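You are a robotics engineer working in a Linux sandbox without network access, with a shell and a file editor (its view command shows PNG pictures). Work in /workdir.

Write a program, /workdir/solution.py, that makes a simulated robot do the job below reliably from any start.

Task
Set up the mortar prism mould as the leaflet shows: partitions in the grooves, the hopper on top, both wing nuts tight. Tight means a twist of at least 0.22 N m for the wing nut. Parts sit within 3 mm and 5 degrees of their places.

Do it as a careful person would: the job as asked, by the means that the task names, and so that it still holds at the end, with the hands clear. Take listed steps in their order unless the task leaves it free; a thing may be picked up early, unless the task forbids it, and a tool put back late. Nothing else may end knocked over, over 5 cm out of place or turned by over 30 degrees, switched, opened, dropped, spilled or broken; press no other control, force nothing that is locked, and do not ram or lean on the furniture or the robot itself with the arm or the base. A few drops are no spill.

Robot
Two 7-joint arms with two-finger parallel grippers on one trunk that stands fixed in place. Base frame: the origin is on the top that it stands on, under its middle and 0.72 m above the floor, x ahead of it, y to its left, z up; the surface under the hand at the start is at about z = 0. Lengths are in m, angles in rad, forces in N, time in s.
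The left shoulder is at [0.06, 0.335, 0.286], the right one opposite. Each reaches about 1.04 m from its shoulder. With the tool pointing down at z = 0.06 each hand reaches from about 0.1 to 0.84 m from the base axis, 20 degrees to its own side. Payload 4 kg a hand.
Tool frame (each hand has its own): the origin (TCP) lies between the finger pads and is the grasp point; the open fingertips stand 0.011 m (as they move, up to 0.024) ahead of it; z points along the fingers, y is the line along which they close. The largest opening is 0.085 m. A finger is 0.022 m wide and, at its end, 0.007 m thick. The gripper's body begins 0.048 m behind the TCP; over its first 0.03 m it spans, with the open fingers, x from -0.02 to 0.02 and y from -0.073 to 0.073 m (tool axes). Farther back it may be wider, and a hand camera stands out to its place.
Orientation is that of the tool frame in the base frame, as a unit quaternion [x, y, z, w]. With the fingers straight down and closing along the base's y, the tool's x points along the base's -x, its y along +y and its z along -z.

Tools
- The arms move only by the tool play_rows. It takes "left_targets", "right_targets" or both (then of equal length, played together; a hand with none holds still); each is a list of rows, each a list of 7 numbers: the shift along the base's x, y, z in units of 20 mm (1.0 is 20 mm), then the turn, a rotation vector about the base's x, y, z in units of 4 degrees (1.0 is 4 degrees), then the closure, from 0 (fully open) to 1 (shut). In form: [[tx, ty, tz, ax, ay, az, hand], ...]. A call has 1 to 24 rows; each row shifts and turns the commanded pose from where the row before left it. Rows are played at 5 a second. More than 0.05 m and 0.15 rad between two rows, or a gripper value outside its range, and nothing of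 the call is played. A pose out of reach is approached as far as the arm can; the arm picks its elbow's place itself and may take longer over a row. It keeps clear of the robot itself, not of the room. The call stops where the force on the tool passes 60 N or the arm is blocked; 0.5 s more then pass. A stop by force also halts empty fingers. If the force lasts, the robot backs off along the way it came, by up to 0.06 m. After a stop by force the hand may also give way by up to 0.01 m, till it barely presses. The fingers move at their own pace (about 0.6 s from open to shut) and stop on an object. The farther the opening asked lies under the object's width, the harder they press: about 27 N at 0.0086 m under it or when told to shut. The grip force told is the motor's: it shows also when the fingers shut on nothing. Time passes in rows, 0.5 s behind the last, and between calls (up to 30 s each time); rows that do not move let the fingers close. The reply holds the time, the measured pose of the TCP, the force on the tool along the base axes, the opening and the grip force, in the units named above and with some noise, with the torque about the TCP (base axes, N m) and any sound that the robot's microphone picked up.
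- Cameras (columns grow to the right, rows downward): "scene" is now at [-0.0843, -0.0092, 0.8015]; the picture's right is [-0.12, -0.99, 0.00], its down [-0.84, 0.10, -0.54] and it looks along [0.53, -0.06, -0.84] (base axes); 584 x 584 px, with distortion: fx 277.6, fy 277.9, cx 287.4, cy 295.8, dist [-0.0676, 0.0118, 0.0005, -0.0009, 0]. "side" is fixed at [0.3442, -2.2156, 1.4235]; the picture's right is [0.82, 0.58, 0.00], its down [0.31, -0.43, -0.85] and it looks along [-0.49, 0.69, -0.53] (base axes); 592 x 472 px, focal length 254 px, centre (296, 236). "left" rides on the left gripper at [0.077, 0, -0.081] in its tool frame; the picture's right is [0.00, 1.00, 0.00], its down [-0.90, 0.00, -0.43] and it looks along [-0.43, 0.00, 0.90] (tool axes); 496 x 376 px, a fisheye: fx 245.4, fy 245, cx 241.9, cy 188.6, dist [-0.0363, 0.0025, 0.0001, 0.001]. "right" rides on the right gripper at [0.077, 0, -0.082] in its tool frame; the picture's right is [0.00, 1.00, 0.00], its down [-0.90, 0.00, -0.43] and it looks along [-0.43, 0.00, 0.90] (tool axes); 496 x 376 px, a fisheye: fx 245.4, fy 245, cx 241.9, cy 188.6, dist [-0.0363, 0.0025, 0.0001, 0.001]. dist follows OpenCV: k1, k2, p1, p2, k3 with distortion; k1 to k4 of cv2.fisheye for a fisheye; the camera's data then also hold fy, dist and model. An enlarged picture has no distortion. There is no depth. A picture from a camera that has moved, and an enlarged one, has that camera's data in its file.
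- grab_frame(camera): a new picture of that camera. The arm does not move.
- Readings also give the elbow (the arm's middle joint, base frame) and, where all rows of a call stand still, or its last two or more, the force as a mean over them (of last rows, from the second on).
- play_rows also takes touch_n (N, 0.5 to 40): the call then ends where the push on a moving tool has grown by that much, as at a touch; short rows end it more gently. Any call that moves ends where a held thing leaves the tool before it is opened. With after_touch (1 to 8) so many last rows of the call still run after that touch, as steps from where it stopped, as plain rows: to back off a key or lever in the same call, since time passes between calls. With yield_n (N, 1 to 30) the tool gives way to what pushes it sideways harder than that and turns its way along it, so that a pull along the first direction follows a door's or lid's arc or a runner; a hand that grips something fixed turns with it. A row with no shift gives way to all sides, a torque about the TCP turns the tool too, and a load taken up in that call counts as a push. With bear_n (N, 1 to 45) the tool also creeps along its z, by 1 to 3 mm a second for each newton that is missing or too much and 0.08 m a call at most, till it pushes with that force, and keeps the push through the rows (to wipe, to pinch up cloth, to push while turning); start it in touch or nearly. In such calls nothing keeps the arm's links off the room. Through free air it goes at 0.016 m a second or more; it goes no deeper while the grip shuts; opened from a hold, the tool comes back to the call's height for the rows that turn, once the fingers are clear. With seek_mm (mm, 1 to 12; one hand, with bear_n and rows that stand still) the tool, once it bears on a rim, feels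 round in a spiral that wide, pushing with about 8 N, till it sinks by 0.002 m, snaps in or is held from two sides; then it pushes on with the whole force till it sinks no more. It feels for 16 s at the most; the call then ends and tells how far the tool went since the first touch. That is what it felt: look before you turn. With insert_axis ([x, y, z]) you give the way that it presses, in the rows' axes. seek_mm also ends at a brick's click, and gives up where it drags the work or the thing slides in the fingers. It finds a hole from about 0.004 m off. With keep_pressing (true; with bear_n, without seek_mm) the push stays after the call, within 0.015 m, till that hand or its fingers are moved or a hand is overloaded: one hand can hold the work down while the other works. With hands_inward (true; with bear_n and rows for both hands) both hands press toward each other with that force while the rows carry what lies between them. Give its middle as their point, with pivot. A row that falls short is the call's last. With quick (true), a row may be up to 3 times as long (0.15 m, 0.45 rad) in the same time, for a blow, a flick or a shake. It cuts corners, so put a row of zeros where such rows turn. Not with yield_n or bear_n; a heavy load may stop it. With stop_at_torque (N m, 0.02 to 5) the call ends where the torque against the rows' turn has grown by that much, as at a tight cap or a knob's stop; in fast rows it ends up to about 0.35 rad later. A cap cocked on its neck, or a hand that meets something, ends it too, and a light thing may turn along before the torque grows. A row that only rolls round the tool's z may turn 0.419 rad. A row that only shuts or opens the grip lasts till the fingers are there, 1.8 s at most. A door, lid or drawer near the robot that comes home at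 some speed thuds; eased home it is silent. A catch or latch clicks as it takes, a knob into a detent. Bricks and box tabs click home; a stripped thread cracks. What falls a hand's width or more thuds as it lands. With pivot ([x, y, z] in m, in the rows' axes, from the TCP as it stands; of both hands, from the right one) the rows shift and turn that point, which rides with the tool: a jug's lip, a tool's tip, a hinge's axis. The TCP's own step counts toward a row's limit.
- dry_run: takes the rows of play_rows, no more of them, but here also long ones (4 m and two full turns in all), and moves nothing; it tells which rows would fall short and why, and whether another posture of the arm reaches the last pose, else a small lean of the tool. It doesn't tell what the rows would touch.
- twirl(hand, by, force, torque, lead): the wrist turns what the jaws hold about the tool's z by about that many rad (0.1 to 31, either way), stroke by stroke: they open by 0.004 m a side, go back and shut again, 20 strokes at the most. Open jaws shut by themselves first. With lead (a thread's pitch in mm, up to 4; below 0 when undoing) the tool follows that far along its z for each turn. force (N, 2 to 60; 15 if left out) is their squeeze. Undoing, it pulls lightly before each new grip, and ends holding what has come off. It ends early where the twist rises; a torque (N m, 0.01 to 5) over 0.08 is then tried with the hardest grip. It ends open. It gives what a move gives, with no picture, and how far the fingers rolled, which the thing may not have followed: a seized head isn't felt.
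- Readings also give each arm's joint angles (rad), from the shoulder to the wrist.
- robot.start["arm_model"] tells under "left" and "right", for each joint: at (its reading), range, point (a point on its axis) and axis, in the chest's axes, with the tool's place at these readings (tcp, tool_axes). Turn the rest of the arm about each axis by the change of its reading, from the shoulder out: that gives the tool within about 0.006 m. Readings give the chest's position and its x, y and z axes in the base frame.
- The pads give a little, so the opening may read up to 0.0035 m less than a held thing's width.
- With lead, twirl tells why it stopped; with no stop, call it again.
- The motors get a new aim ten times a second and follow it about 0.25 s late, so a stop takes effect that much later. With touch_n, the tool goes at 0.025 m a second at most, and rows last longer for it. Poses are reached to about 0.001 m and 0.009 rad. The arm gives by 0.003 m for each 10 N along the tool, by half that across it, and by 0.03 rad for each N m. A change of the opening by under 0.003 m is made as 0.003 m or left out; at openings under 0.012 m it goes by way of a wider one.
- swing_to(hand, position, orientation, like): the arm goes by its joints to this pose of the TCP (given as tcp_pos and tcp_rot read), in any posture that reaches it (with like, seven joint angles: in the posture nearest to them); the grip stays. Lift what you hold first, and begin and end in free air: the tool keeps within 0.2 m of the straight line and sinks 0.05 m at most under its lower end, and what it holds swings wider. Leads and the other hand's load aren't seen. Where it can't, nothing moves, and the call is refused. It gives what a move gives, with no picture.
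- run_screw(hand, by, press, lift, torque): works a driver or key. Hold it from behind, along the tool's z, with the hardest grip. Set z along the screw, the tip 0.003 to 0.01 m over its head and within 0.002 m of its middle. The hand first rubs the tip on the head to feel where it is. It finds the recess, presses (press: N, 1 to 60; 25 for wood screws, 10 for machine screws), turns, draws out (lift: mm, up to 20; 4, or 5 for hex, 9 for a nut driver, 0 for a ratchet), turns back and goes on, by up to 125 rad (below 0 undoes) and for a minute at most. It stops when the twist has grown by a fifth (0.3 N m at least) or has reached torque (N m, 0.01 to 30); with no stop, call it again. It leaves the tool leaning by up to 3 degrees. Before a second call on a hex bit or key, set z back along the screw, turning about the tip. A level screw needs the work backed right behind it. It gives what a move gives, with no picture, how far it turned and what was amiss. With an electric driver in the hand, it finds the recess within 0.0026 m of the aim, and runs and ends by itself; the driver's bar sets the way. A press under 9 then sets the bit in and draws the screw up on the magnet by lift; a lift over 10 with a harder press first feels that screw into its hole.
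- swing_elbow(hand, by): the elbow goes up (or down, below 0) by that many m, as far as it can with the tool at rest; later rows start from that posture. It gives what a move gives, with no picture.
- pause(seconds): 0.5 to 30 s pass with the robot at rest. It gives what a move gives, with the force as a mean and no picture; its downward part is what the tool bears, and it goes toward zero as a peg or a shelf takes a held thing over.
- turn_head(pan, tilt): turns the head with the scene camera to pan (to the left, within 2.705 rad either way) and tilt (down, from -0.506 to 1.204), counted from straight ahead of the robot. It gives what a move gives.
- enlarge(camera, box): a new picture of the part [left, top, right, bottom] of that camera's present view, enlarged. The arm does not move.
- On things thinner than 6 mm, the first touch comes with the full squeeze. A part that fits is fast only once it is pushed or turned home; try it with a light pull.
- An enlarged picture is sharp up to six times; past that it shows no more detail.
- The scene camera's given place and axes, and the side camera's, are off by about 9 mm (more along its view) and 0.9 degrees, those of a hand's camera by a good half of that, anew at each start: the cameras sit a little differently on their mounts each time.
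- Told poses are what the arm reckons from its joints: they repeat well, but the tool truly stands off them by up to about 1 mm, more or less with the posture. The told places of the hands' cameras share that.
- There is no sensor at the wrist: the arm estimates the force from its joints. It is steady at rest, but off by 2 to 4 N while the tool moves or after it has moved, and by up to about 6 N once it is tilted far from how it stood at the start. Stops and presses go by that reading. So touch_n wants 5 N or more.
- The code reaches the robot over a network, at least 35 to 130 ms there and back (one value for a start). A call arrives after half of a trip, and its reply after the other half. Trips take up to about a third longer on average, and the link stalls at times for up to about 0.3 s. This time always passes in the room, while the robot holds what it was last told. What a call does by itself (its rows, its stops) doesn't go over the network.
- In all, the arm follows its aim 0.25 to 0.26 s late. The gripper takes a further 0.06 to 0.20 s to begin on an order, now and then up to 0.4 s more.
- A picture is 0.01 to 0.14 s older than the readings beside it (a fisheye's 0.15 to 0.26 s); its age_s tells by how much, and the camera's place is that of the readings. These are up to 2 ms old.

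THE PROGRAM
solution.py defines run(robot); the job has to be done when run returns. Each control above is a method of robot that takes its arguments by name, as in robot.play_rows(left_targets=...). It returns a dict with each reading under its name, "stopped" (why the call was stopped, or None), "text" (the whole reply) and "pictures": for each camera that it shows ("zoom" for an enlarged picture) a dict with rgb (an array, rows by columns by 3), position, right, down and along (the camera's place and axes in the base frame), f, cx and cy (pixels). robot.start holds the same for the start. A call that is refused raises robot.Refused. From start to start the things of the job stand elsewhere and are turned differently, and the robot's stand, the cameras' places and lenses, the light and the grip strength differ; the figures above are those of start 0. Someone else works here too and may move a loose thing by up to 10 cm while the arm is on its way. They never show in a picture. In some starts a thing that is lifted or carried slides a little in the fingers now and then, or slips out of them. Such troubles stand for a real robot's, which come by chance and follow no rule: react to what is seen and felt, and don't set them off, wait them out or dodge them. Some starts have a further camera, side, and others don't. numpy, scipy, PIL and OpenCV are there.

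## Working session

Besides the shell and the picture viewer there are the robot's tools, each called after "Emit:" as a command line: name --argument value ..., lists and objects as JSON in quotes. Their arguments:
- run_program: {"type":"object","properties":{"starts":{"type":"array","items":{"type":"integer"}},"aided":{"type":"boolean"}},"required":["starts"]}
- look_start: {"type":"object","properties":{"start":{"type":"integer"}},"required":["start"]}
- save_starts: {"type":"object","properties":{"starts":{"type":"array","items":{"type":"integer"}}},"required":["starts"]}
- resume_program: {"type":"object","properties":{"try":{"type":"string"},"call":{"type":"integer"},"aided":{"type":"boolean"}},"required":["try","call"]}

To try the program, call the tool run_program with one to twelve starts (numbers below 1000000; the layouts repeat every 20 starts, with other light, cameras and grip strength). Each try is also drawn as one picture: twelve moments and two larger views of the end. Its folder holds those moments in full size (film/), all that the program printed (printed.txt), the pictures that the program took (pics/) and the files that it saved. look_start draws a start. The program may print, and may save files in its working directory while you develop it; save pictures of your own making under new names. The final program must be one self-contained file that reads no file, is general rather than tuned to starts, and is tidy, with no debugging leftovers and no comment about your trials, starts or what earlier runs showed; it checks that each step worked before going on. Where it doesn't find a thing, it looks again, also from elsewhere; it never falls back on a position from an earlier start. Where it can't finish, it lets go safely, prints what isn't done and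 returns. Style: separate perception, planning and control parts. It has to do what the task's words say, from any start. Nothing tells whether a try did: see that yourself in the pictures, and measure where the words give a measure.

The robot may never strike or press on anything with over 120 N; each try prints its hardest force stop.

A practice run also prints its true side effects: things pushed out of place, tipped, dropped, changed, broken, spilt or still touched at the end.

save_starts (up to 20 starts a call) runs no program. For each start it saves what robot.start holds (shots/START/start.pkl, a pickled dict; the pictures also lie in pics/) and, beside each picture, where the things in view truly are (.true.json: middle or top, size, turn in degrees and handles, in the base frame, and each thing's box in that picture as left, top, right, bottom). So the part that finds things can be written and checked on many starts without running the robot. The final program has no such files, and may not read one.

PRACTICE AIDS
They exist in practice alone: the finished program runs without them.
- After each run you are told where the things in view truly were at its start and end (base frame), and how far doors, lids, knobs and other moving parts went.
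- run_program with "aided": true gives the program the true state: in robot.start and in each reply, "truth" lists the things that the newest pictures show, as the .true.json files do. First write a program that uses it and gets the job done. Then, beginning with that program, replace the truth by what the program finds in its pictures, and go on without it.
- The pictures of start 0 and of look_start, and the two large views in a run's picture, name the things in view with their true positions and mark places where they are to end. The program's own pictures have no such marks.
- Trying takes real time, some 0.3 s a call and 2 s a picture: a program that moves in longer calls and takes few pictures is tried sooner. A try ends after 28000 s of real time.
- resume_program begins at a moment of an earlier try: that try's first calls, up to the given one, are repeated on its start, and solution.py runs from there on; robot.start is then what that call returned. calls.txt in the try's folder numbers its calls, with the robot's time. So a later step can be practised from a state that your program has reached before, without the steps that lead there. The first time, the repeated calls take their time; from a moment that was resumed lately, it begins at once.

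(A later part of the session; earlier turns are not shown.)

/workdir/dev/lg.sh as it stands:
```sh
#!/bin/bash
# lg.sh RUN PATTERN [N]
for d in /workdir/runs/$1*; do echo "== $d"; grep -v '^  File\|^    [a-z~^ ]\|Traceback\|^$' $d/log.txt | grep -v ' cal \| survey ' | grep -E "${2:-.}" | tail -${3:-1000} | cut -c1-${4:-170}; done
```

```bash
cd /workdir/dev; ./lg.sh 040_start2 '.' 400 190 | sed -n '/misfit hopper/,$p' | grep -v "mould\|----\|elbow" | head -120
```

```text
 276 p60 384s   misfit hopper [ 0.2301  0.9696 -0.1213] 0.3
 276 p60 384s   seated? hopper 0.97 418
 281 p61 392s  see sleeve upright (0.4503 -0.0905 0.0130) -0 s0.96 was [ 0.3  0.8  0.1  0.   0.  -0. ]
 281 p61 392s PLAN right slot pitch0 roll-0 bite16 open38 c1.1
 286 p61 399s   grasp w=0.0212 29.5
 291 p62 404s   held [-0.2  0.6 -0.1 -0.2  0.2  0. ] 0.95 87
 294 p63 406s   held [-0.3 -0.4 -0.4 -0.1  0.1  0. ] 0.93 81
 296 p63 409s    seek from 33.7
 297 p63 417s   ! play_rows the right tool went since the first touch: [-0.0016, 0.0005, 0.0001] stopped in row 2 (right hand): it sank and bears again, or is held from two sides; the comman
 298 p63 418s   lowered -0.8 [-1.6  1.2 -0.3 -0.2 -0.7 -0.3] [-0.9  0.5  0.9]
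 303 p64 422s   misfit sleeve [-0.7274  0.6478 -0.1028] 0.3
 303 p64 422s   seated? sleeve 0.98 95
 307 p65 426s  see sleeve upright (0.4461 -0.2078 0.0130) -0 s0.97 was [-0.9 -0.6  0.   0.1 -0.1 -0. ]
 307 p65 426s PLAN right slot pitch0 roll-0 bite10 open38 c2.5
 312 p65 434s   grasp w=0.0220 28.3
 317 p66 440s   held [-0.4 -0.   0.1  0.2 -0.4  0. ] 0.9 101
 320 p67 442s   held [-0.3  0.3 -0.5 -0.  -0.3  0. ] 0.92 94
 322 p67 446s   lowered -0.6 [ 0.1  0.4 -0.5 -0.3  0.  -0.1] [-0.9 -1.4 -0.3]
 327 p68 450s   misfit sleeve [ 0.2951 -0.0219 -0.4623] 0.2
 327 p68 450s   seated? sleeve 0.97 71
 332 p69 458s  see wing nut lying (0.4536 -0.0245 0.0089) -72 s0.89 was [-0.2  0.1 -0.2  0.  -2.   2.3]
 332 p69 458s PLAN right -> wing nut upright (0.4960 -0.1230 0.0100) -162 s1.00 pitch-10 roll8 bite4 open29 c3.6
 337 p69 467s   grasp w=0.0133 29.0
 343 p70 475s   held [-2.8 -1.3  0.   0.9  2.8 -3.9] 0.89 115
 345 p70 478s   down [ 499.3 -144.7   26.9    9.8 -150.6  -81.6] [0.6 1.2 2.9] 0.0133
 349 p71 482s      truth [([0.494, -0.128, 0.013], -158.0, 0)] [ 0.496 -0.123  0.   ]
 356 p72 495s  see wing nut lying (0.4643 0.0635 0.0089) -98 s0.83 was [ 0.9  0.4  0.1 -0.9 -8.3  1. ]
 360 p73 499s  see wing nut lying (0.4641 0.0636 0.0089) -99 s0.90 was [ -0.   -0.2  -0.    0.  -15.4  -0.1]
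 360 p73 499s PLAN right -> wing nut upright (0.4960 -0.2070 0.0100) 171 s1.00 pitch-10 roll0 bite4 open29 c2.3
 365 p73 507s   grasp w=0.0133 28.7
 371 p74 515s   held [ 0.5 -0.6  0.3  0.4  0.5 -3.6] 0.92 125
 373 p74 519s   down [ 491.6 -227.5   26.  -121.1   18.5   -6.7] [ 2.4 -0.1 -1.5] 0.0133
 377 p75 522s      truth [([0.496, -0.209, 0.013], 174.0, 0)] [ 0.496 -0.207  0.   ]
 383 p76 534s  see wing nut upright (0.4964 -0.2092 0.0099) -6 s0.84 was [  -0.8    2.1   -0.1    0.     0.  -177.1]
 383 p76 534s PLAN right slot pitch0 roll-0 bite10 open34 c2.0
 388 p76 541s   grasp w=0.0180 29.4
 394 p77 548s   held [-1.1 -0.1 -2.  -0.1 -1.  -0. ] 0.92 146
 397 p78 550s   held [-0.7  0.2 -1.2  0.  -0.  -0.1] 0.93 151
 399 p78 553s   lowered -0.3 [ 0.1 -0.2  0.   0.  -0.  -0.1] [-0.2 -2.   8.2]
 400 p78 558s stroke [0.3329 0.0374 0.1189] -180 0.0168 [-1.8 -5.   3.6] [0.23, -0.02, 0.09]
 401 p79 558s      truth [([0.333, 0.036, 0.104], -67.0, 0)] [0.3329 0.0374 0.1189]
 405 p79 569s stroke [0.3333 0.0338 0.1172] 180 0.0168 [ -2.6 -10.2   1.9] [-0.05, -0.05, -0.03]
 406 p80 569s      truth [([0.333, 0.036, 0.103], 113.0, 0)] [0.3333 0.0338 0.1172]
 410 p80 580s stroke [0.3333 0.0325 0.1162] 180 0.0165 [ -2.5 -19.    1.5] [0.01, 0.07, -0.02]
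 411 p81 580s      truth [([0.333, 0.036, 0.102], -67.0, 0)] [0.3333 0.0325 0.1162]
 415 p81 590s   ! play_rows stopped in row 6 (right hand): the torque grew by the amount asked; the commanded pose is now the measured one
 415 p81 590s SETBACK Lost('the wing nut slipped out of the jaws')
 416 p81 593s   ! play_rows stopped in row 4 (right hand): the held thing left the tool; the commanded pose is now the measured one
 473 p97 669s   misfit wing nut [-0.2801 -0.2209 -7.1717] 0.3
 473 p97 669s   seated? wing nut 0.29 297
 473 p97 669s   misfit wing nut [-0.2215  0.084  -2.2941] 0.4
 473 p97 669s   seated? wing nut 0.79 317
 480 p98 685s  see wing nut upright (0.4953 -0.1278 0.0099) 22 s0.83 was [-0.2 -0.9 -0.3 -0.  -0.  -1.1]
 480 p98 685s PLAN right slot pitch0 roll-0 bite10 open34 c2.5
 485 p98 692s   grasp w=0.0180 28.6
 490 p99 698s   held [-1.6 -0.  -1.9  0.2 -0.   0.4] 0.94 149
 493 p100 700s   held [-0.5  0.5 -0.1  0.2 -0.7  0.1] 0.92 144
 495 p100 702s   lowered 0.3 [-0.1 -0.2  0.8  0.2  0.  -0.1] [0.8 1.3 2.6]
 496 p100 707s stroke [ 0.3331 -0.2204  0.1175] 180 0.0165 [-0.1  2.7  5.3] [-0.1, -0.11, -0.03]
 497 p101 707s      truth [([0.333, -0.22, 0.104], 67.0, 0)] [ 0.3331 -0.2204  0.1175]
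 501 p101 720s stroke [ 0.3347 -0.2186  0.1145] -180 0.0168 [5.4 6.2 6.4] [-0.05, -0.41, 0.01]
 502 p102 720s      truth [([0.333, -0.22, 0.103], -112.0, 0)] [ 0.3347 -0.2186  0.1145]
 506 p102 729s   ! play_rows stopped in row 3 (right hand): the torque grew by the amount asked; the commanded pose is now the measured one
 506 p102 729s stroke [ 0.3244 -0.2219  0.1117] -36 0.0171 [ 0.9 -1.2  0.3] [0.04, 0.05, 0.0]
 507 p103 729s      truth [([0.333, -0.22, 0.103], -152.0, 0)] [ 0.3244 -0.2219  0.1117]
 508 p103 730s [-0.543  1.127 -1.724  2.297  1.161  1.363  1.536] [0.09, 0.1, 0.02]
 510 p103 732s more [ 0.324  -0.2211  0.1117] -177 0.0171 [-0.1 -0.8  0.2] [0.51, -0.19, 0.07]
 511 p104 732s      truth [([0.333, -0.22, 0.103], -158.0, 0)] [ 0.324  -0.2211  0.1117]
 513 p104 734s more [ 0.3239 -0.2203  0.1117] 177 0.0171 [-1.1  1.2  1.5] [0.13, -0.27, 0.06]
 514 p105 734s      truth [([0.333, -0.22, 0.103], -163.0, 0)] [ 0.3239 -0.2203  0.1117]
 516 p105 736s more [ 0.3244 -0.2196  0.1115] 171 0.0171 [ 0.5  3.6 -0.8] [0.14, 0.05, -0.01]
 517 p106 736s      truth [([0.333, -0.22, 0.103], -169.0, 0)] [ 0.3244 -0.2196  0.1115]
 519 p106 738s more [ 0.3245 -0.2188  0.1116] 166 0.0171 [-1.2  6.1  1. ] [0.06, -0.22, 0.06]
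 520 p107 738s      truth [([0.333, -0.22, 0.103], -175.0, 0)] [ 0.3245 -0.2188  0.1116]
 522 p107 741s more [ 0.3247 -0.2178  0.1115] 160 0.0171 [ 0.9  7.7 -1.2] [0.12, 0.02, 0.12]
 523 p108 741s      truth [([0.333, -0.22, 0.103], 180.0, 0)] [ 0.3247 -0.2178  0.1115]
 525 p108 743s more [ 0.3252 -0.2175  0.1114] 155 0.0171 [ 1.6 10.7  0.6] [-0.1, 0.02, 0.09]
 526 p109 743s      truth [([0.333, -0.22, 0.103], 174.0, 0)] [ 0.3252 -0.2175  0.1114]
 528 p109 745s more [ 0.3256 -0.2165  0.1115] 149 0.0171 [ 3.5 13.1  0.2] [-0.1, -0.01, 0.11]
 529 p110 745s      truth [([0.333, -0.22, 0.103], 168.0, 0)] [ 0.3256 -0.2165  0.1115]
 531 p110 747s more [ 0.3259 -0.2161  0.1113] 143 0.0171 [ 1.4 11.1  1. ] [0.25, -0.07, 0.23]
 532 p111 747s      truth [([0.333, -0.22, 0.103], 163.0, 0)] [ 0.3259 -0.2161  0.1113]
 534 p111 749s more [ 0.3264 -0.2155  0.1112] 137 0.0171 [ 5.4 11.7  0.9] [0.22, -0.1, 0.15]
 535 p112 749s      truth [([0.333, -0.22, 0.103], 157.0, 0)] [ 0.3264 -0.2155  0.1112]
 537 p112 751s more [ 0.3273 -0.2149  0.1115] 132 0.0171 [ 5.1 14.3  0.1] [0.2, -0.17, 0.0]
 538 p113 751s      truth [([0.333, -0.22, 0.103], 151.0, 0)] [ 0.3273 -0.2149  0.1115]
 543 p114 756s   misfit wing nut [ 2.0892 -2.3583 -7.6104] 0.5
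 543 p114 756s   seated? wing nut 0.89 140
 543 p114 756s SETBACK Lost('no part for this step can be found and taken')
 598 p130 823s SETBACK Lost('no part for this step can be found and taken')
 650 p146 896s SETBACK Lost('no part for this step can be found and taken')
    Job(robot).run()
RuntimeError: time
```

```bash
cd /workdir/dev; ./lg.sh 040_start8 'SETBACK|PLAN|!|seek|lowered|stroke' 400 150 | tail -32; ./lg.sh 040_start12 'SETBACK|PLAN|!|see ' 30 150;  ./lg.sh 040_start13 'SETBACK|PLAN|!|see ' 30 150 | tail -14; ./lg.sh 040_start16 '.' 8; grep -h "nosed\|felt" ../runs/040_start{2,8,13}/log.txt | cut -c15-120; grep -h "elbow off\|replan" ../runs/040*/log.txt | wc -l;  grep -h "replan" ../runs/040*/log.txt | wc -l
```

```text
  99 p25 136s PLAN left slot pitch-35 roll-0 bite20 open30 c2.9
 116 p27 161s   lowered -0.2 [ 0.5 -0.3 -0.3 -0.1 -0.  -0. ] [ 4.6  0.4 -3.1]
 128 p29 177s PLAN left slot pitch0 roll0 bite20 open26 c1.1
 148 p34 208s   lowered 1.0 [0.3 0.3 0.9 0.2 0.1 0.3] [-0.7  0.9 -1.5]
 158 p36 219s PLAN left slot pitch0 roll-0 bite20 open26 c1.3
 178 p41 251s   lowered 0.5 [ 0.   0.3  0.5 -0.   0.   0.3] [ 0.4  1.3 -2. ]
 188 p43 262s PLAN left slot pitch0 roll0 bite20 open26 c1.4
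 208 p48 294s   lowered 0.6 [-0.7  0.1  0.2 -0.1 -0.1 -0.1] [ 0.7 -1.6 -0.8]
 218 p50 306s PLAN left slot pitch-12 roll0 bite20 open26 c1.8
 238 p55 339s   lowered 1.9 [-0.8  0.9  2.  -0.2  0.6  0.2] [-2.7  1.  -1.3]
 250 p57 352s PLAN right slot pitch0 roll0 bite18 open72 c1.1
 257 p57 363s   ! play_rows stopped in row 2 (right hand): the held thing left the tool; the commanded pose is now the measured one
 257 p57 363s SETBACK Lost('the hopper slipped out of the jaws')
 314 p74 443s PLAN right slot pitch0 roll-0 bite18 open72 c1.1
 330 p76 466s   lowered 0.1 [ 0.2 -1.5  0.3  0.  -0.2 -0.1] [ 0.3  0.1 -2.4]
 340 p78 478s PLAN right slot pitch0 roll-0 bite16 open38 c1.1
 355 p80 497s    seek from 34.3
 356 p80 506s   ! play_rows the right tool went since the first touch: [-0.0011, 0.001, -0.0001] stopped in row 2 (right hand): it sank and bears agai
 357 p80 507s   lowered -0.6 [-1.3  1.   0.1 -0.2 -0.4 -0.4] [ 1.2 -0.9 -1.6]
 368 p82 519s PLAN left slot pitch0 roll0 bite16 open38 c1.3
 383 p84 538s   lowered -1.0 [ 0.2  0.1 -0.9 -0.2 -0.3  0.1] [1.5 0.4 4.4]
 392 p86 548s PLAN left -> wing nut upright (0.4960 -0.0390 0.0100) 13 s1.00 pitch0 roll-0 bite4 open29 c2.3
 423 p90 596s PLAN right -> wing nut upright (0.4960 -0.2280 0.0100) -155 s1.00 pitch0 roll0 bite4 open29 c1.9
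 445 p93 626s PLAN right slot pitch0 roll-0 bite10 open34 c1.6
 460 p95 643s   lowered -3.5 [-0.2  0.1 -3.  -0.  -0.2  0.2] [ 0.1 -0.9  1.8]
 461 p95 647s SETBACK Lost('the wing nut slipped out of the jaws')
 462 p95 649s   ! play_rows stopped in row 4 (right hand): the held thing left the tool; the commanded pose is now the measured one
 520 p112 727s PLAN left slot pitch0 roll0 bite10 open34 c2.0
 536 p114 747s   lowered -0.5 [ 0.7  0.4 -0.3  0.1 -0.   0.2] [-0.7  1.   2.4]
 537 p114 754s stroke [0.3336 0.0312 0.1218] 180 0.0179 [-1.9  1.2  1.6] [-0.21, -0.37, 0.14]
 542 p115 765s SETBACK Lost('the wing nut slipped out of the jaws')
 603 p131 891s SETBACK Lost('no part for this step can be found and taken')
== /workdir/runs/040_start12
  71 p21 98s  see end plate upright (0.3380 0.2422 0.0246) -0 s0.98 was [-0.4  0.5 -0.   0.9 -0.  -0.2]
  71 p21 98s PLAN left slot pitch-35 roll-0 bite20 open30 c2.5
 100 p25 139s  see end plate upright (0.3390 0.1966 0.0248) 0 s0.99 was [ 1.4 -1.6  0.2 -0.8  0.   0. ]
 100 p25 139s PLAN right slot pitch35 roll-0 bite20 open30 c3.6
 108 p25 151s   ! play_rows heard: thud stopped in row 8 (right hand): the held thing left the tool; the commanded pose is now the measured one
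 108 p25 151s SETBACK Lost('the end plate slipped out of the jaws')
 158 p42 258s  see end plate flat (0.3359 0.2036 0.0201) -45 s0.96 was [-0.7  1.6 -0.2  1.6 -0.2  0.1]
 158 p42 258s PLAN left -> end plate upright (0.3331 0.0073 0.0320) 0 s1.00 pitch-12 roll46 bite20 open34 c4.7
 164 p42 267s SETBACK Lost('the jaws did not close on the end plate as planned')
 232 p59 371s  see end plate flat (0.3358 0.2035 0.0202) -45 s0.97 was [-0.   1.2 -0.3  0.1 -0.1  0. ]
 232 p59 371s PLAN left -> end plate upright (0.3331 0.0073 0.0320) 0 s1.00 pitch-12 roll46 bite20 open34 c4.7
 238 p59 380s SETBACK Lost('the jaws did not close on the end plate as planned')
 299 p75 466s SETBACK Lost('no part for this step can be found and taken')
 360 p92 603s  see end plate flat (0.3360 0.2036 0.0201) -45 s0.97 was [-0.5  2.1 -0.7 -0.7 -0.3 -0. ]
 360 p92 603s PLAN left -> end plate upright (0.3331 0.0073 0.0320) 0 s1.00 pitch-12 roll46 bite20 open40 c3.9
 365 p92 611s SETBACK Lost('the jaws did not close on the end plate as planned')
 259 p60 367s PLAN left slot pitch0 roll0 bite14 open26 c2.2
 292 p67 417s  see partition flat (0.3927 0.1233 0.0197) -19 s0.91 was [-0.   0.6  1.7 -3.1 -0.4  0.5]
 292 p67 417s PLAN NONE
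 292 p67 417s SETBACK Lost('no part for this step can be found and taken')
 364 p84 532s  see partition flat (0.3929 0.1229 0.0192) -19 s0.92 was [ 0.6  0.4  0.9 -2.3  0.5 -0.1]
 364 p84 532s PLAN NONE
 364 p84 532s SETBACK Lost('no part for this step can be found and taken')
 425 p101 637s  see partition flat (0.3930 0.1234 0.0199) -19 s0.90 was [-0.   2.7  0.6 -4.9  0.7 -0.4]
 425 p101 637s PLAN left -> partition upright (0.1810 0.0030 0.0195) 71 s1.00 pitch25 roll-48 bite14 open33 c5.4
 431 p101 648s SETBACK Lost('the jaws did not close on the partition as planned')
 488 p117 724s SETBACK Lost('no part for this step can be found and taken')
 551 p134 819s  see partition flat (0.3926 0.1227 0.0191) -19 s0.92 was [ 0.6  0.3  0.4 -2.5 -0.6  0.6]
 551 p134 819s PLAN left -> partition upright (0.2020 0.1080 0.0195) 71 s1.00 pitch25 roll-49 bite14 open33 c5.2
 556 p134 828s SETBACK Lost('the jaws did not close on the partition as planned')
== /workdir/runs/040_start16
  99 p24 140s   misfit end plate [-0.8236  0.1544 -0.4898] 0.4
  99 p24 140s   seated? end plate 0.99 275
  99 p24 140s ----
 107 p25 153s  see end plate upright (0.2972 0.3957 0.0195) 23 s0.94 was [-0.4 -0.6  1.3 -0.3  0.   0.1]
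 107 p25 153s PLAN left slot pitch-35 roll34 bite20 open39 c4.7
 112 p25 160s   grasp w=0.0140 33.9
    Job(robot).run()
<run_path>.Setback: the left arm finds no clear way
   nosed [-2.4 -0.1 -1.  -0.2 -3.3  0. ] [ 0.4 -1.4 -3.7] [0.15, 0.08, -0.11]
   felt [-0.4  0.9 -8.4  0.1 -0.2  0. ] [-0.6  1.1 -5.5] [-0.02, -0.01, -0.04]
   nosed [-2.8 -0.6 -1.8 -0.2 -3.3  0.1] [ 0.1 -0.8 -4.6] [0.13, 0.0, -0.01]
   felt [ 0.3  0.7 -8.2  0.1 -0.2 -0.1] [-1.3  0.3 -5.6] [-0.03, -0.26, -0.18]
   nosed [-3.  -0.6 -1.7 -0.2 -3.  -0.1] [ 0.2 -1.6 -2.9] [-0.07, 0.02, 0.0]
   felt [-0.2  0.8 -8.5 -0.1  0.1 -0.1] [ 0.   0.9 -4.2] [-0.17, 0.11, -0.01]
   nosed [-2.9 -0.1 -0.5  0.2 -3.5  0.2] [ 0.1 -2.  -4.3] [0.16, 0.2, 0.03]
   felt [  0.9   0.3 -10.2  -0.    0.1   0.2] [-2.  -0.5 -4.9] [0.15, -0.4, -0.03]
   nosed [-2.8 -0.5 -0.7 -0.2 -3.4 -0. ] [ 1.  -0.3 -2.4] [0.21, 0.11, 0.06]
   felt [ 0.1  0.4 -9.2  0.2  0.   0.3] [-0.8  0.8 -1.4] [-0.14, -0.03, 0.04]
   nosed [-2.7 -0.5 -1.1 -0.1 -3.5 -0. ] [-0.1 -1.4 -1.3] [0.05, 0.08, 0.03]
   felt [ 0.4  0.2 -9.3  0.   0.1 -0.1] [-1.2  0.7 -1.2] [-0.09, -0.13, 0.0]
   nosed [-2.4 -0.6 -0.9 -0.3 -3.   0.4] [-0.1 -1.2 -1.5] [0.25, -0.06, 0.02]
   felt [-0.6  0.3 -9.6 -0.2 -0.1 -0.3] [-0.4 -0.9 -3.2] [0.24, 0.0, 0.12]
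   nosed [-1.8 -0.5 -0.4 -0.  -3.4  0.2] [-0.2 -1.4 -1.8] [-0.23, -0.1, 0.04]
   felt [-0.8  0.3 -9.4 -0.1  0.6  0.2] [-3.   1.  -1.1] [-0.4, -0.13, 0.18]
   nosed [-2.7 -0.2 -1.4 -0.1 -3.6  0.2] [ 0.  -0.7 -4.1] [-0.09, 0.15, -0.19]
   felt [ 0.   0.6 -8.7 -0.1  0.  -0. ] [ 0.4  1.3 -6.7] [-0.27, 0.32, 0.0]
   nosed [-2.9 -0.4 -1.4 -0.  -3.  -0. ] [-2.   1.7 -5.3] [-0.34, 0.04, 0.11]
   felt [-0.5 -0.1 -8.5 -0.2  0.1  0. ] [-2.8 -0.4 -5.5] [0.05, 0.3, 0.22]
   nosed [-2.6 -0.8 -1.  -0.2 -3.4  0.1] [-0.1 -2.3 -6.3] [-0.04, 0.24, 0.06]
   felt [-1.5 -0.2 -9.  -0.3  0.4  0.1] [-2.9  0.6 -5.1] [-0.07, 0.24, 0.27]
18
5
```

```bash
cd /workdir/dev && ls && wc -l src/* && cat build.sh && cat src/a_geom.py src/b_solids.py src/c_gripper.py
```

```text
both.sh
build.sh
cal0.pkl
cal1.pkl
dimfit.py
dv.py
ed.py
hooks.py
kin.py
layouts.py
lg.sh
m1.py
m2.py
m3.py
m4.py
p1.py
p10.py
p11.py
p12.py
p2.py
p3.py
p4.py
p5.py
p6.py
p7.py
p8.py
p9.py
plib.py
probe0.py
probe2.py
probe_lib.py
show.py
src
strict.py
t1.py
t2.py
t3.py
t4.py
t5.py
t6.py
t7.py
t8.py
t9.py
util.py
vw.py
    97 src/a_geom.py
   156 src/b_solids.py
    90 src/c_gripper.py
   158 src/d_parts.py
   209 src/e_view.py
    28 src/f_colour.py
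   185 src/g_find.py
   202 src/h_parts.py
    90 src/p_kin.py
   237 src/q_route.py
   166 src/r_scene.py
   219 src/s_plan.py
   172 src/t_control.py
   117 src/v_survey.py
   210 src/w_skills.py
    73 src/y_job.py
  2409 total
#!/bin/bash
cd /workdir/dev; cat src/[a-y]_*.py "$@" > ../solution.py; python3 -m py_compile ../solution.py; date
import contextlib
import copy
import functools
import heapq
import itertools

import cv2
import numpy as np
from scipy import ndimage
from scipy.optimize import least_squares
from scipy.spatial.transform import Rotation

# ======================================================================
# Geometry: poses are 4 x 4 matrices, lengths in m, angles in rad
# ======================================================================

MM = 0.001
DEG = np.pi / 180
X, Y, Z = np.eye(3)


def unit(v):
    v = np.asarray(v, float)
    return v / np.maximum(np.linalg.norm(v, axis=-1, keepdims=True), 1e-12)


def wrap(angle, period=2 * np.pi):
    return (angle + period / 2) % period - period / 2


def pose(position=(0, 0, 0), rotation=None):
    T = np.eye(4)
    T[:3, 3] = position
    if rotation is not None:
        T[:3, :3] = rotation
    return T


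def shift(x=0.0, y=0.0, z=0.0):
    return pose((x, y, z))


def turn(axis, angle):
    return pose(rotation=Rotation.from_rotvec(unit(axis) * angle).as_matrix())


def flat_pose(x, y, z, yaw):
    return shift(x, y, z) @ turn(Z, yaw)


def small_motion(six):
    """The pose for a shift and a rotation vector."""
    return pose(six[:3], Rotation.from_rotvec(six[3:6]).as_matrix())


def inverse(T):
    return pose(-T[:3, :3].T @ T[:3, 3], T[:3, :3].T)


def apply(T, points):
    return np.asarray(points, float) @ T[:3, :3].T + T[:3, 3]


def moved(T, by):
    """T shifted along the base axes."""
    return pose(by) @ T


def rotation_between(A, B):
    """The rotation vector, in base axes, that turns pose A into pose B."""
    return Rotation.from_matrix(B[:3, :3] @ A[:3, :3].T).as_rotvec()


def distance(A, B):
    return float(np.linalg.norm(A[:3, 3] - B[:3, 3]))


def angle_between(A, B):
    return float(np.linalg.norm(rotation_between(A, B)))


def blend(A, B, share):
    R = Rotation.from_rotvec(share * rotation_between(A, B)).as_matrix() @ A[:3, :3]
    return pose(A[:3, 3] + share * (B[:3, 3] - A[:3, 3]), R)


def yaw_of(T):
    return float(np.arctan2(T[1, 0], T[0, 0]))


def tilt_of(T):
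    """The angle between the pose's z and the vertical."""
    return float(np.arccos(np.clip(T[2, 2], -1, 1)))


# The tool pointing down, with its camera on the side of the base's +x.
DOWN = turn(X, np.pi)


class Solids:
    """A set of boxes and upright cylinders, each with its own pose."""

    def __init__(self, poses=(), halves=(), rounds=()):
        self.poses = np.array(poses, float).reshape(-1, 4, 4)
        self.halves = np.array(halves, float).reshape(-1, 3)
        self.rounds = np.array(rounds, bool)

    def __add__(self, other):
        return Solids(np.concatenate([self.poses, other.poses]),
                      np.concatenate([self.halves, other.halves]),
                      np.concatenate([self.rounds, other.rounds]))

    def __len__(self):
        return len(self.poses)

    def at(self, T):
        return Solids(T @ self.poses, self.halves, self.rounds)

    def grown(self, by):
        return Solids(self.poses, self.halves + by, self.rounds)

    def only(self, keep):
        return Solids(self.poses[keep], self.halves[keep], self.rounds[keep])

    def corners(self):
        """Sixteen points round each solid, whose hull is the solid."""
        a = np.arange(8) * np.pi / 4 + np.pi / 8
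        ring = np.array([(x, y, z) for z in (-1, 1) for x, y in 1.04 * np.stack([np.cos(a), np.sin(a)], axis=1)])
        local = np.where(self.rounds[:, None, None], ring, np.sign(ring)) * self.halves[:, None]
        return local @ self.poses[:, :3, :3].transpose(0, 2, 1) + self.poses[:, None, :3, 3]

    def _local(self, points):
        return (points[None] - self.poses[:, None, :3, 3]) @ self.poses[:, :3, :3]

    def gaps(self, points):
        """Signed distances, one row for each solid and one column for each point."""
        local = np.abs(self._local(points))
        over = local - self.halves[:, None]
        if self.rounds.any():
            radial = np.hypot(local[self.rounds, :, 0], local[self.rounds, :, 1])
            over[self.rounds, :, 0] = radial - self.halves[self.rounds, :1]
            over[self.rounds, :, 1] = -1.0
        a, b, c = over[..., 0], over[..., 1], over[..., 2]
        outside = np.sqrt(np.maximum(a, 0) ** 2 + np.maximum(b, 0) ** 2 + np.maximum(c, 0) ** 2)
        return outside + np.minimum(np.maximum(np.maximum(a, b), c), 0)

    def hide(self, points, eye):
        """Which points lie behind a solid, seen from the eye."""
        if not len(self):
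            return np.zeros(len(points), bool)
        start = self._local(eye[None])
        way = self._local(points) - start
        way = np.where(np.abs(way) < 1e-9, 1e-9, way)
        a, b = (-self.halves[:, None] - start) / way, (self.halves[:, None] - start) / way
        enter, leave = np.minimum(a, b).max(axis=2), np.maximum(a, b).min(axis=2)
        if self.rounds.any():
            s, w = start[self.rounds, :, :2], way[self.rounds, :, :2]
            square = (w * w).sum(2)
            middle = -(s * w).sum(2) / square
            rest = middle ** 2 - ((s * s).sum(2) - self.halves[self.rounds, :1] ** 2) / square
            half = np.where(rest > 0, np.sqrt(np.abs(rest)), -1.0)
            enter[self.rounds] = np.maximum(enter[self.rounds], middle - half)
            leave[self.rounds] = np.minimum(leave[self.rounds], middle + half)
        return ((enter < leave) & (enter < 1) & (leave > 0)).any(axis=0)


def box(x0, x1, y0, y1, z0, z1):
    low, high = np.sort([[x0, y0, z0], [x1, y1, z1]], axis=0)
    return Solids([pose((low + high) / 2)], [(high - low) / 2], [False])


def cylinder(x, y, radius, z0, z1):
    return Solids([shift(x, y, (z0 + z1) / 2)], [(radius, radius, abs(z1 - z0) / 2)], [True])


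def union(solids):
    return sum(solids, Solids())


class Shape:
    """A rigid thing: its solids, and the edges by which it is seen.

    An edge point is a row of place, tangent, outward direction, spread and weight.
    A bevel shows as two lines, which lie by the spread to either side of its points.
    """

    def __init__(self, solids):
        self.solids, self.rows, self.shafts = solids, np.empty((0, 13)), []

    @property
    def points(self):
        return self.rows[:, :3]

    @staticmethod
    def _rows(points, tangents, outward, weight, spread=0):
        vectors = [np.broadcast_to(v, points.shape) for v in (points, tangents, outward, spread)]
        return np.hstack([*vectors, np.full((len(points), 1), weight)])

    def line(self, a, b, step=3 * MM, weight=1.0, outward=0, spread=0):
        a, b = np.array(a, float), np.array(b, float)
        n = max(3, round(np.linalg.norm(b - a) / step))
        points = a + np.linspace(1, n, n)[:, None] / (n + 1) * (b - a)
        self.rows = np.vstack([self.rows, self._rows(points, unit(b - a), outward, weight, spread)])

    def outline(self, corners, step=3 * MM, weight=1.0):
        """A level polygon, anticlockwise round the material."""
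        for a, b in zip(corners, corners[1:] + corners[:1]):
            self.line(a, b, step, weight, np.cross(unit(np.subtract(b, a)), Z))

    def rectangle(self, x0, x1, y0, y1, z, step=3 * MM, weight=1.0):
        self.outline([(x0, y0, z), (x1, y0, z), (x1, y1, z), (x0, y1, z)], step, weight)

    def circle(self, x, y, radius, z, n=16, weight=1.0, facing=1):
        a = np.arange(n) * 2 * np.pi / n
        out = np.stack([np.cos(a), np.sin(a), 0 * a], axis=1)
        ring = self._rows((x, y, z) + radius * out, np.cross(Z, out), facing * out, weight)
        self.rows = np.vstack([self.rows, ring])

    def hole(self, x, y, radius, z, n=16, weight=1.0):
        self.circle(x, y, radius, z, n, weight, facing=-1)

    def shaft(self, x, y, radius, z0, z1, n=8, weight=1.0):
        """The two outlines of an upright cylinder, which depend on the viewpoint."""
        self.shafts.append((np.array([x, y, 0.0]), radius, np.linspace(z0, z1, n + 2)[1:-1], weight))

    def edges(self, eye):
        """The edge points for an eye in the shape's own frame."""
        rows = [self.rows]
        for foot, radius, heights, weight in self.shafts:
            away = np.hypot(*(eye - foot)[:2])
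            if away > 1.5 * radius:
                bearing = np.arctan2(eye[1] - foot[1], eye[0] - foot[0])
                for a in bearing + np.array([-1, 1]) * np.arccos(radius / away):
                    out = np.array([np.cos(a), np.sin(a), 0])
                    rows.append(self._rows(foot + radius * out + heights[:, None] * Z, Z, out, weight))
        return np.vstack(rows)


class Group:
    """Several shapes that are fitted as one rigid thing."""

    def __init__(self, members):
        self.members = members
        self.solids = union(shape.solids.at(T) for shape, T in members)
        self.points = np.vstack([apply(T, shape.points) for shape, T in members])

    def edges(self, eye):
        placed = []
        for shape, T in self.members:
            rows = shape.edges(apply(inverse(T), eye))
            vectors = rows[:, 3:12].reshape(-1, 3) @ T[:3, :3].T
            placed.append(np.hstack([apply(T, rows[:, :3]), vectors.reshape(-1, 9), rows[:, 12:]]))
        return np.vstack(placed)


# ======================================================================
# The gripper, in its tool frame
# ======================================================================

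FULL_OPENING = 0.085
PAD_LENGTH, PAD_HALF_WIDTH, PAD_THICKNESS = 0.0375, 0.011, 0.0075


def finger_joints(opening):
    """(y, z) of the joints of one finger's linkage: inner, pad, outer, elbow and drive."""
    inner, drive = np.array([0.0132, -0.0775]), np.array([0.0306, -0.0835])
    lean = np.arcsin((opening / 2 + PAD_THICKNESS - inner[0]) / 0.0575)
    pad = inner + 0.0575 * np.array([np.sin(lean), np.cos(lean)])
    swing = 0.570 - lean
    elbow = drive + 0.0318 * np.array([np.cos(swing), np.sin(swing)])
    return inner, pad, pad + (0.018, -0.0065), elbow, drive


def tip_ahead(opening):
    """How far the fingertips stand ahead of the TCP."""
    return finger_joints(opening)[1][1] + 0.0445


def gripper_solids(opening):
    """The fingers and the palm, as they hide things from the hand's camera."""
    inner, pad, outer, elbow, drive = finger_joints(opening)
    tip, near = tip_ahead(opening), opening / 2

    def link(a, b, half_width):
        length = np.linalg.norm(b - a) / 2 + 0.007
        slope = turn(X, np.arctan2(b[1] - a[1], b[0] - a[0]))
        return box(-half_width, half_width, -length, length, -0.007, 0.007).at(shift(0, *(a + b) / 2) @ slope)

    finger = union([box(-PAD_HALF_WIDTH, PAD_HALF_WIDTH, near, near + PAD_THICKNESS, tip - PAD_LENGTH, tip),
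                    box(-0.011, 0.011, near, near + 0.014, pad[1], tip - 0.015),
                    link(inner, pad, 0.0195), link(pad, outer, 0.0135),
                    link(outer, elbow, 0.0135), link(elbow, drive, 0.0135)])
    return finger + finger.at(turn(Z, np.pi)) + box(-0.0375, 0.0375, -0.043, 0.043, -0.14, -0.066)


class Spheres:
    """A moving body as a cloud of spheres, for clearance checks."""

    def __init__(self, centres=(), radii=()):
        self.centres = np.array(centres, float).reshape(-1, 3)
        self.radii = np.zeros(len(self.centres)) + radii

    def __add__(self, other):
        return Spheres(np.vstack([self.centres, other.centres]), np.concatenate([self.radii, other.radii]))

    def at(self, T):
        return Spheres(apply(T, self.centres), self.radii)


def lattice(xs, ys, zs):
    return np.array(list(itertools.product(xs, ys, zs)))


@functools.lru_cache(maxsize=256)
def gripper_spheres(opening):
    """The whole hand: fingers, palm and camera."""
    inner, pad, outer, elbow, drive = finger_joints(opening)
    tip, near, r = tip_ahead(opening), opening / 2, PAD_THICKNESS / 2

    def link(a, b, half_width, n):
        xs = np.linspace(0.007 - half_width, half_width - 0.007, 2 + (half_width > 0.015))
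        return Spheres([(x, y, z) for y, z in np.linspace(a, b, n) for x in xs], 0.0072)

    finger = (Spheres(lattice(np.linspace(-0.0075, 0.0075, 4), [near + r], tip - np.linspace(r, 0.034, 6)), r)
              + Spheres(lattice([-0.011, 0, 0.011], [near, near + PAD_THICKNESS], [tip]), 0.0)
              + link((near + 0.007, tip - 0.022), pad, 0.012, 3) + link(inner, pad, 0.0195, 5)
              + link(outer, elbow, 0.0135, 5) + link(elbow, drive, 0.0135, 3))
    palm = (Spheres(lattice([-0.02, 0.02], [-0.025, 0, 0.025], [-0.083]), 0.02)
            + Spheres(lattice([0], [0], [-0.105, -0.13]), 0.043))
    camera = (Spheres(lattice([0.055, 0.08], [-0.015, 0.015], [-0.095]), 0.02)
              + Spheres(lattice([0.058], [-0.026, 0, 0.026], [-0.153]), 0.026)
              + Spheres(lattice([-0.04], [0], [-0.115]), 0.022))
    return finger + finger.at(turn(Z, np.pi)) + palm + camera


def covering_spheres(solids, step=0.02):
    """Spheres that roughly cover the solids."""
    cover = Spheres()
    for T, half in zip(solids.poses, solids.halves):
        counts = np.ceil(2 * half / step).astype(int)
        ticks = [(np.arange(n) + 0.5) * 2 * h / n - h for h, n in zip(half, counts)]
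        cover += Spheres(apply(T, lattice(*ticks)), np.linalg.norm(half / counts))
    return cover
```

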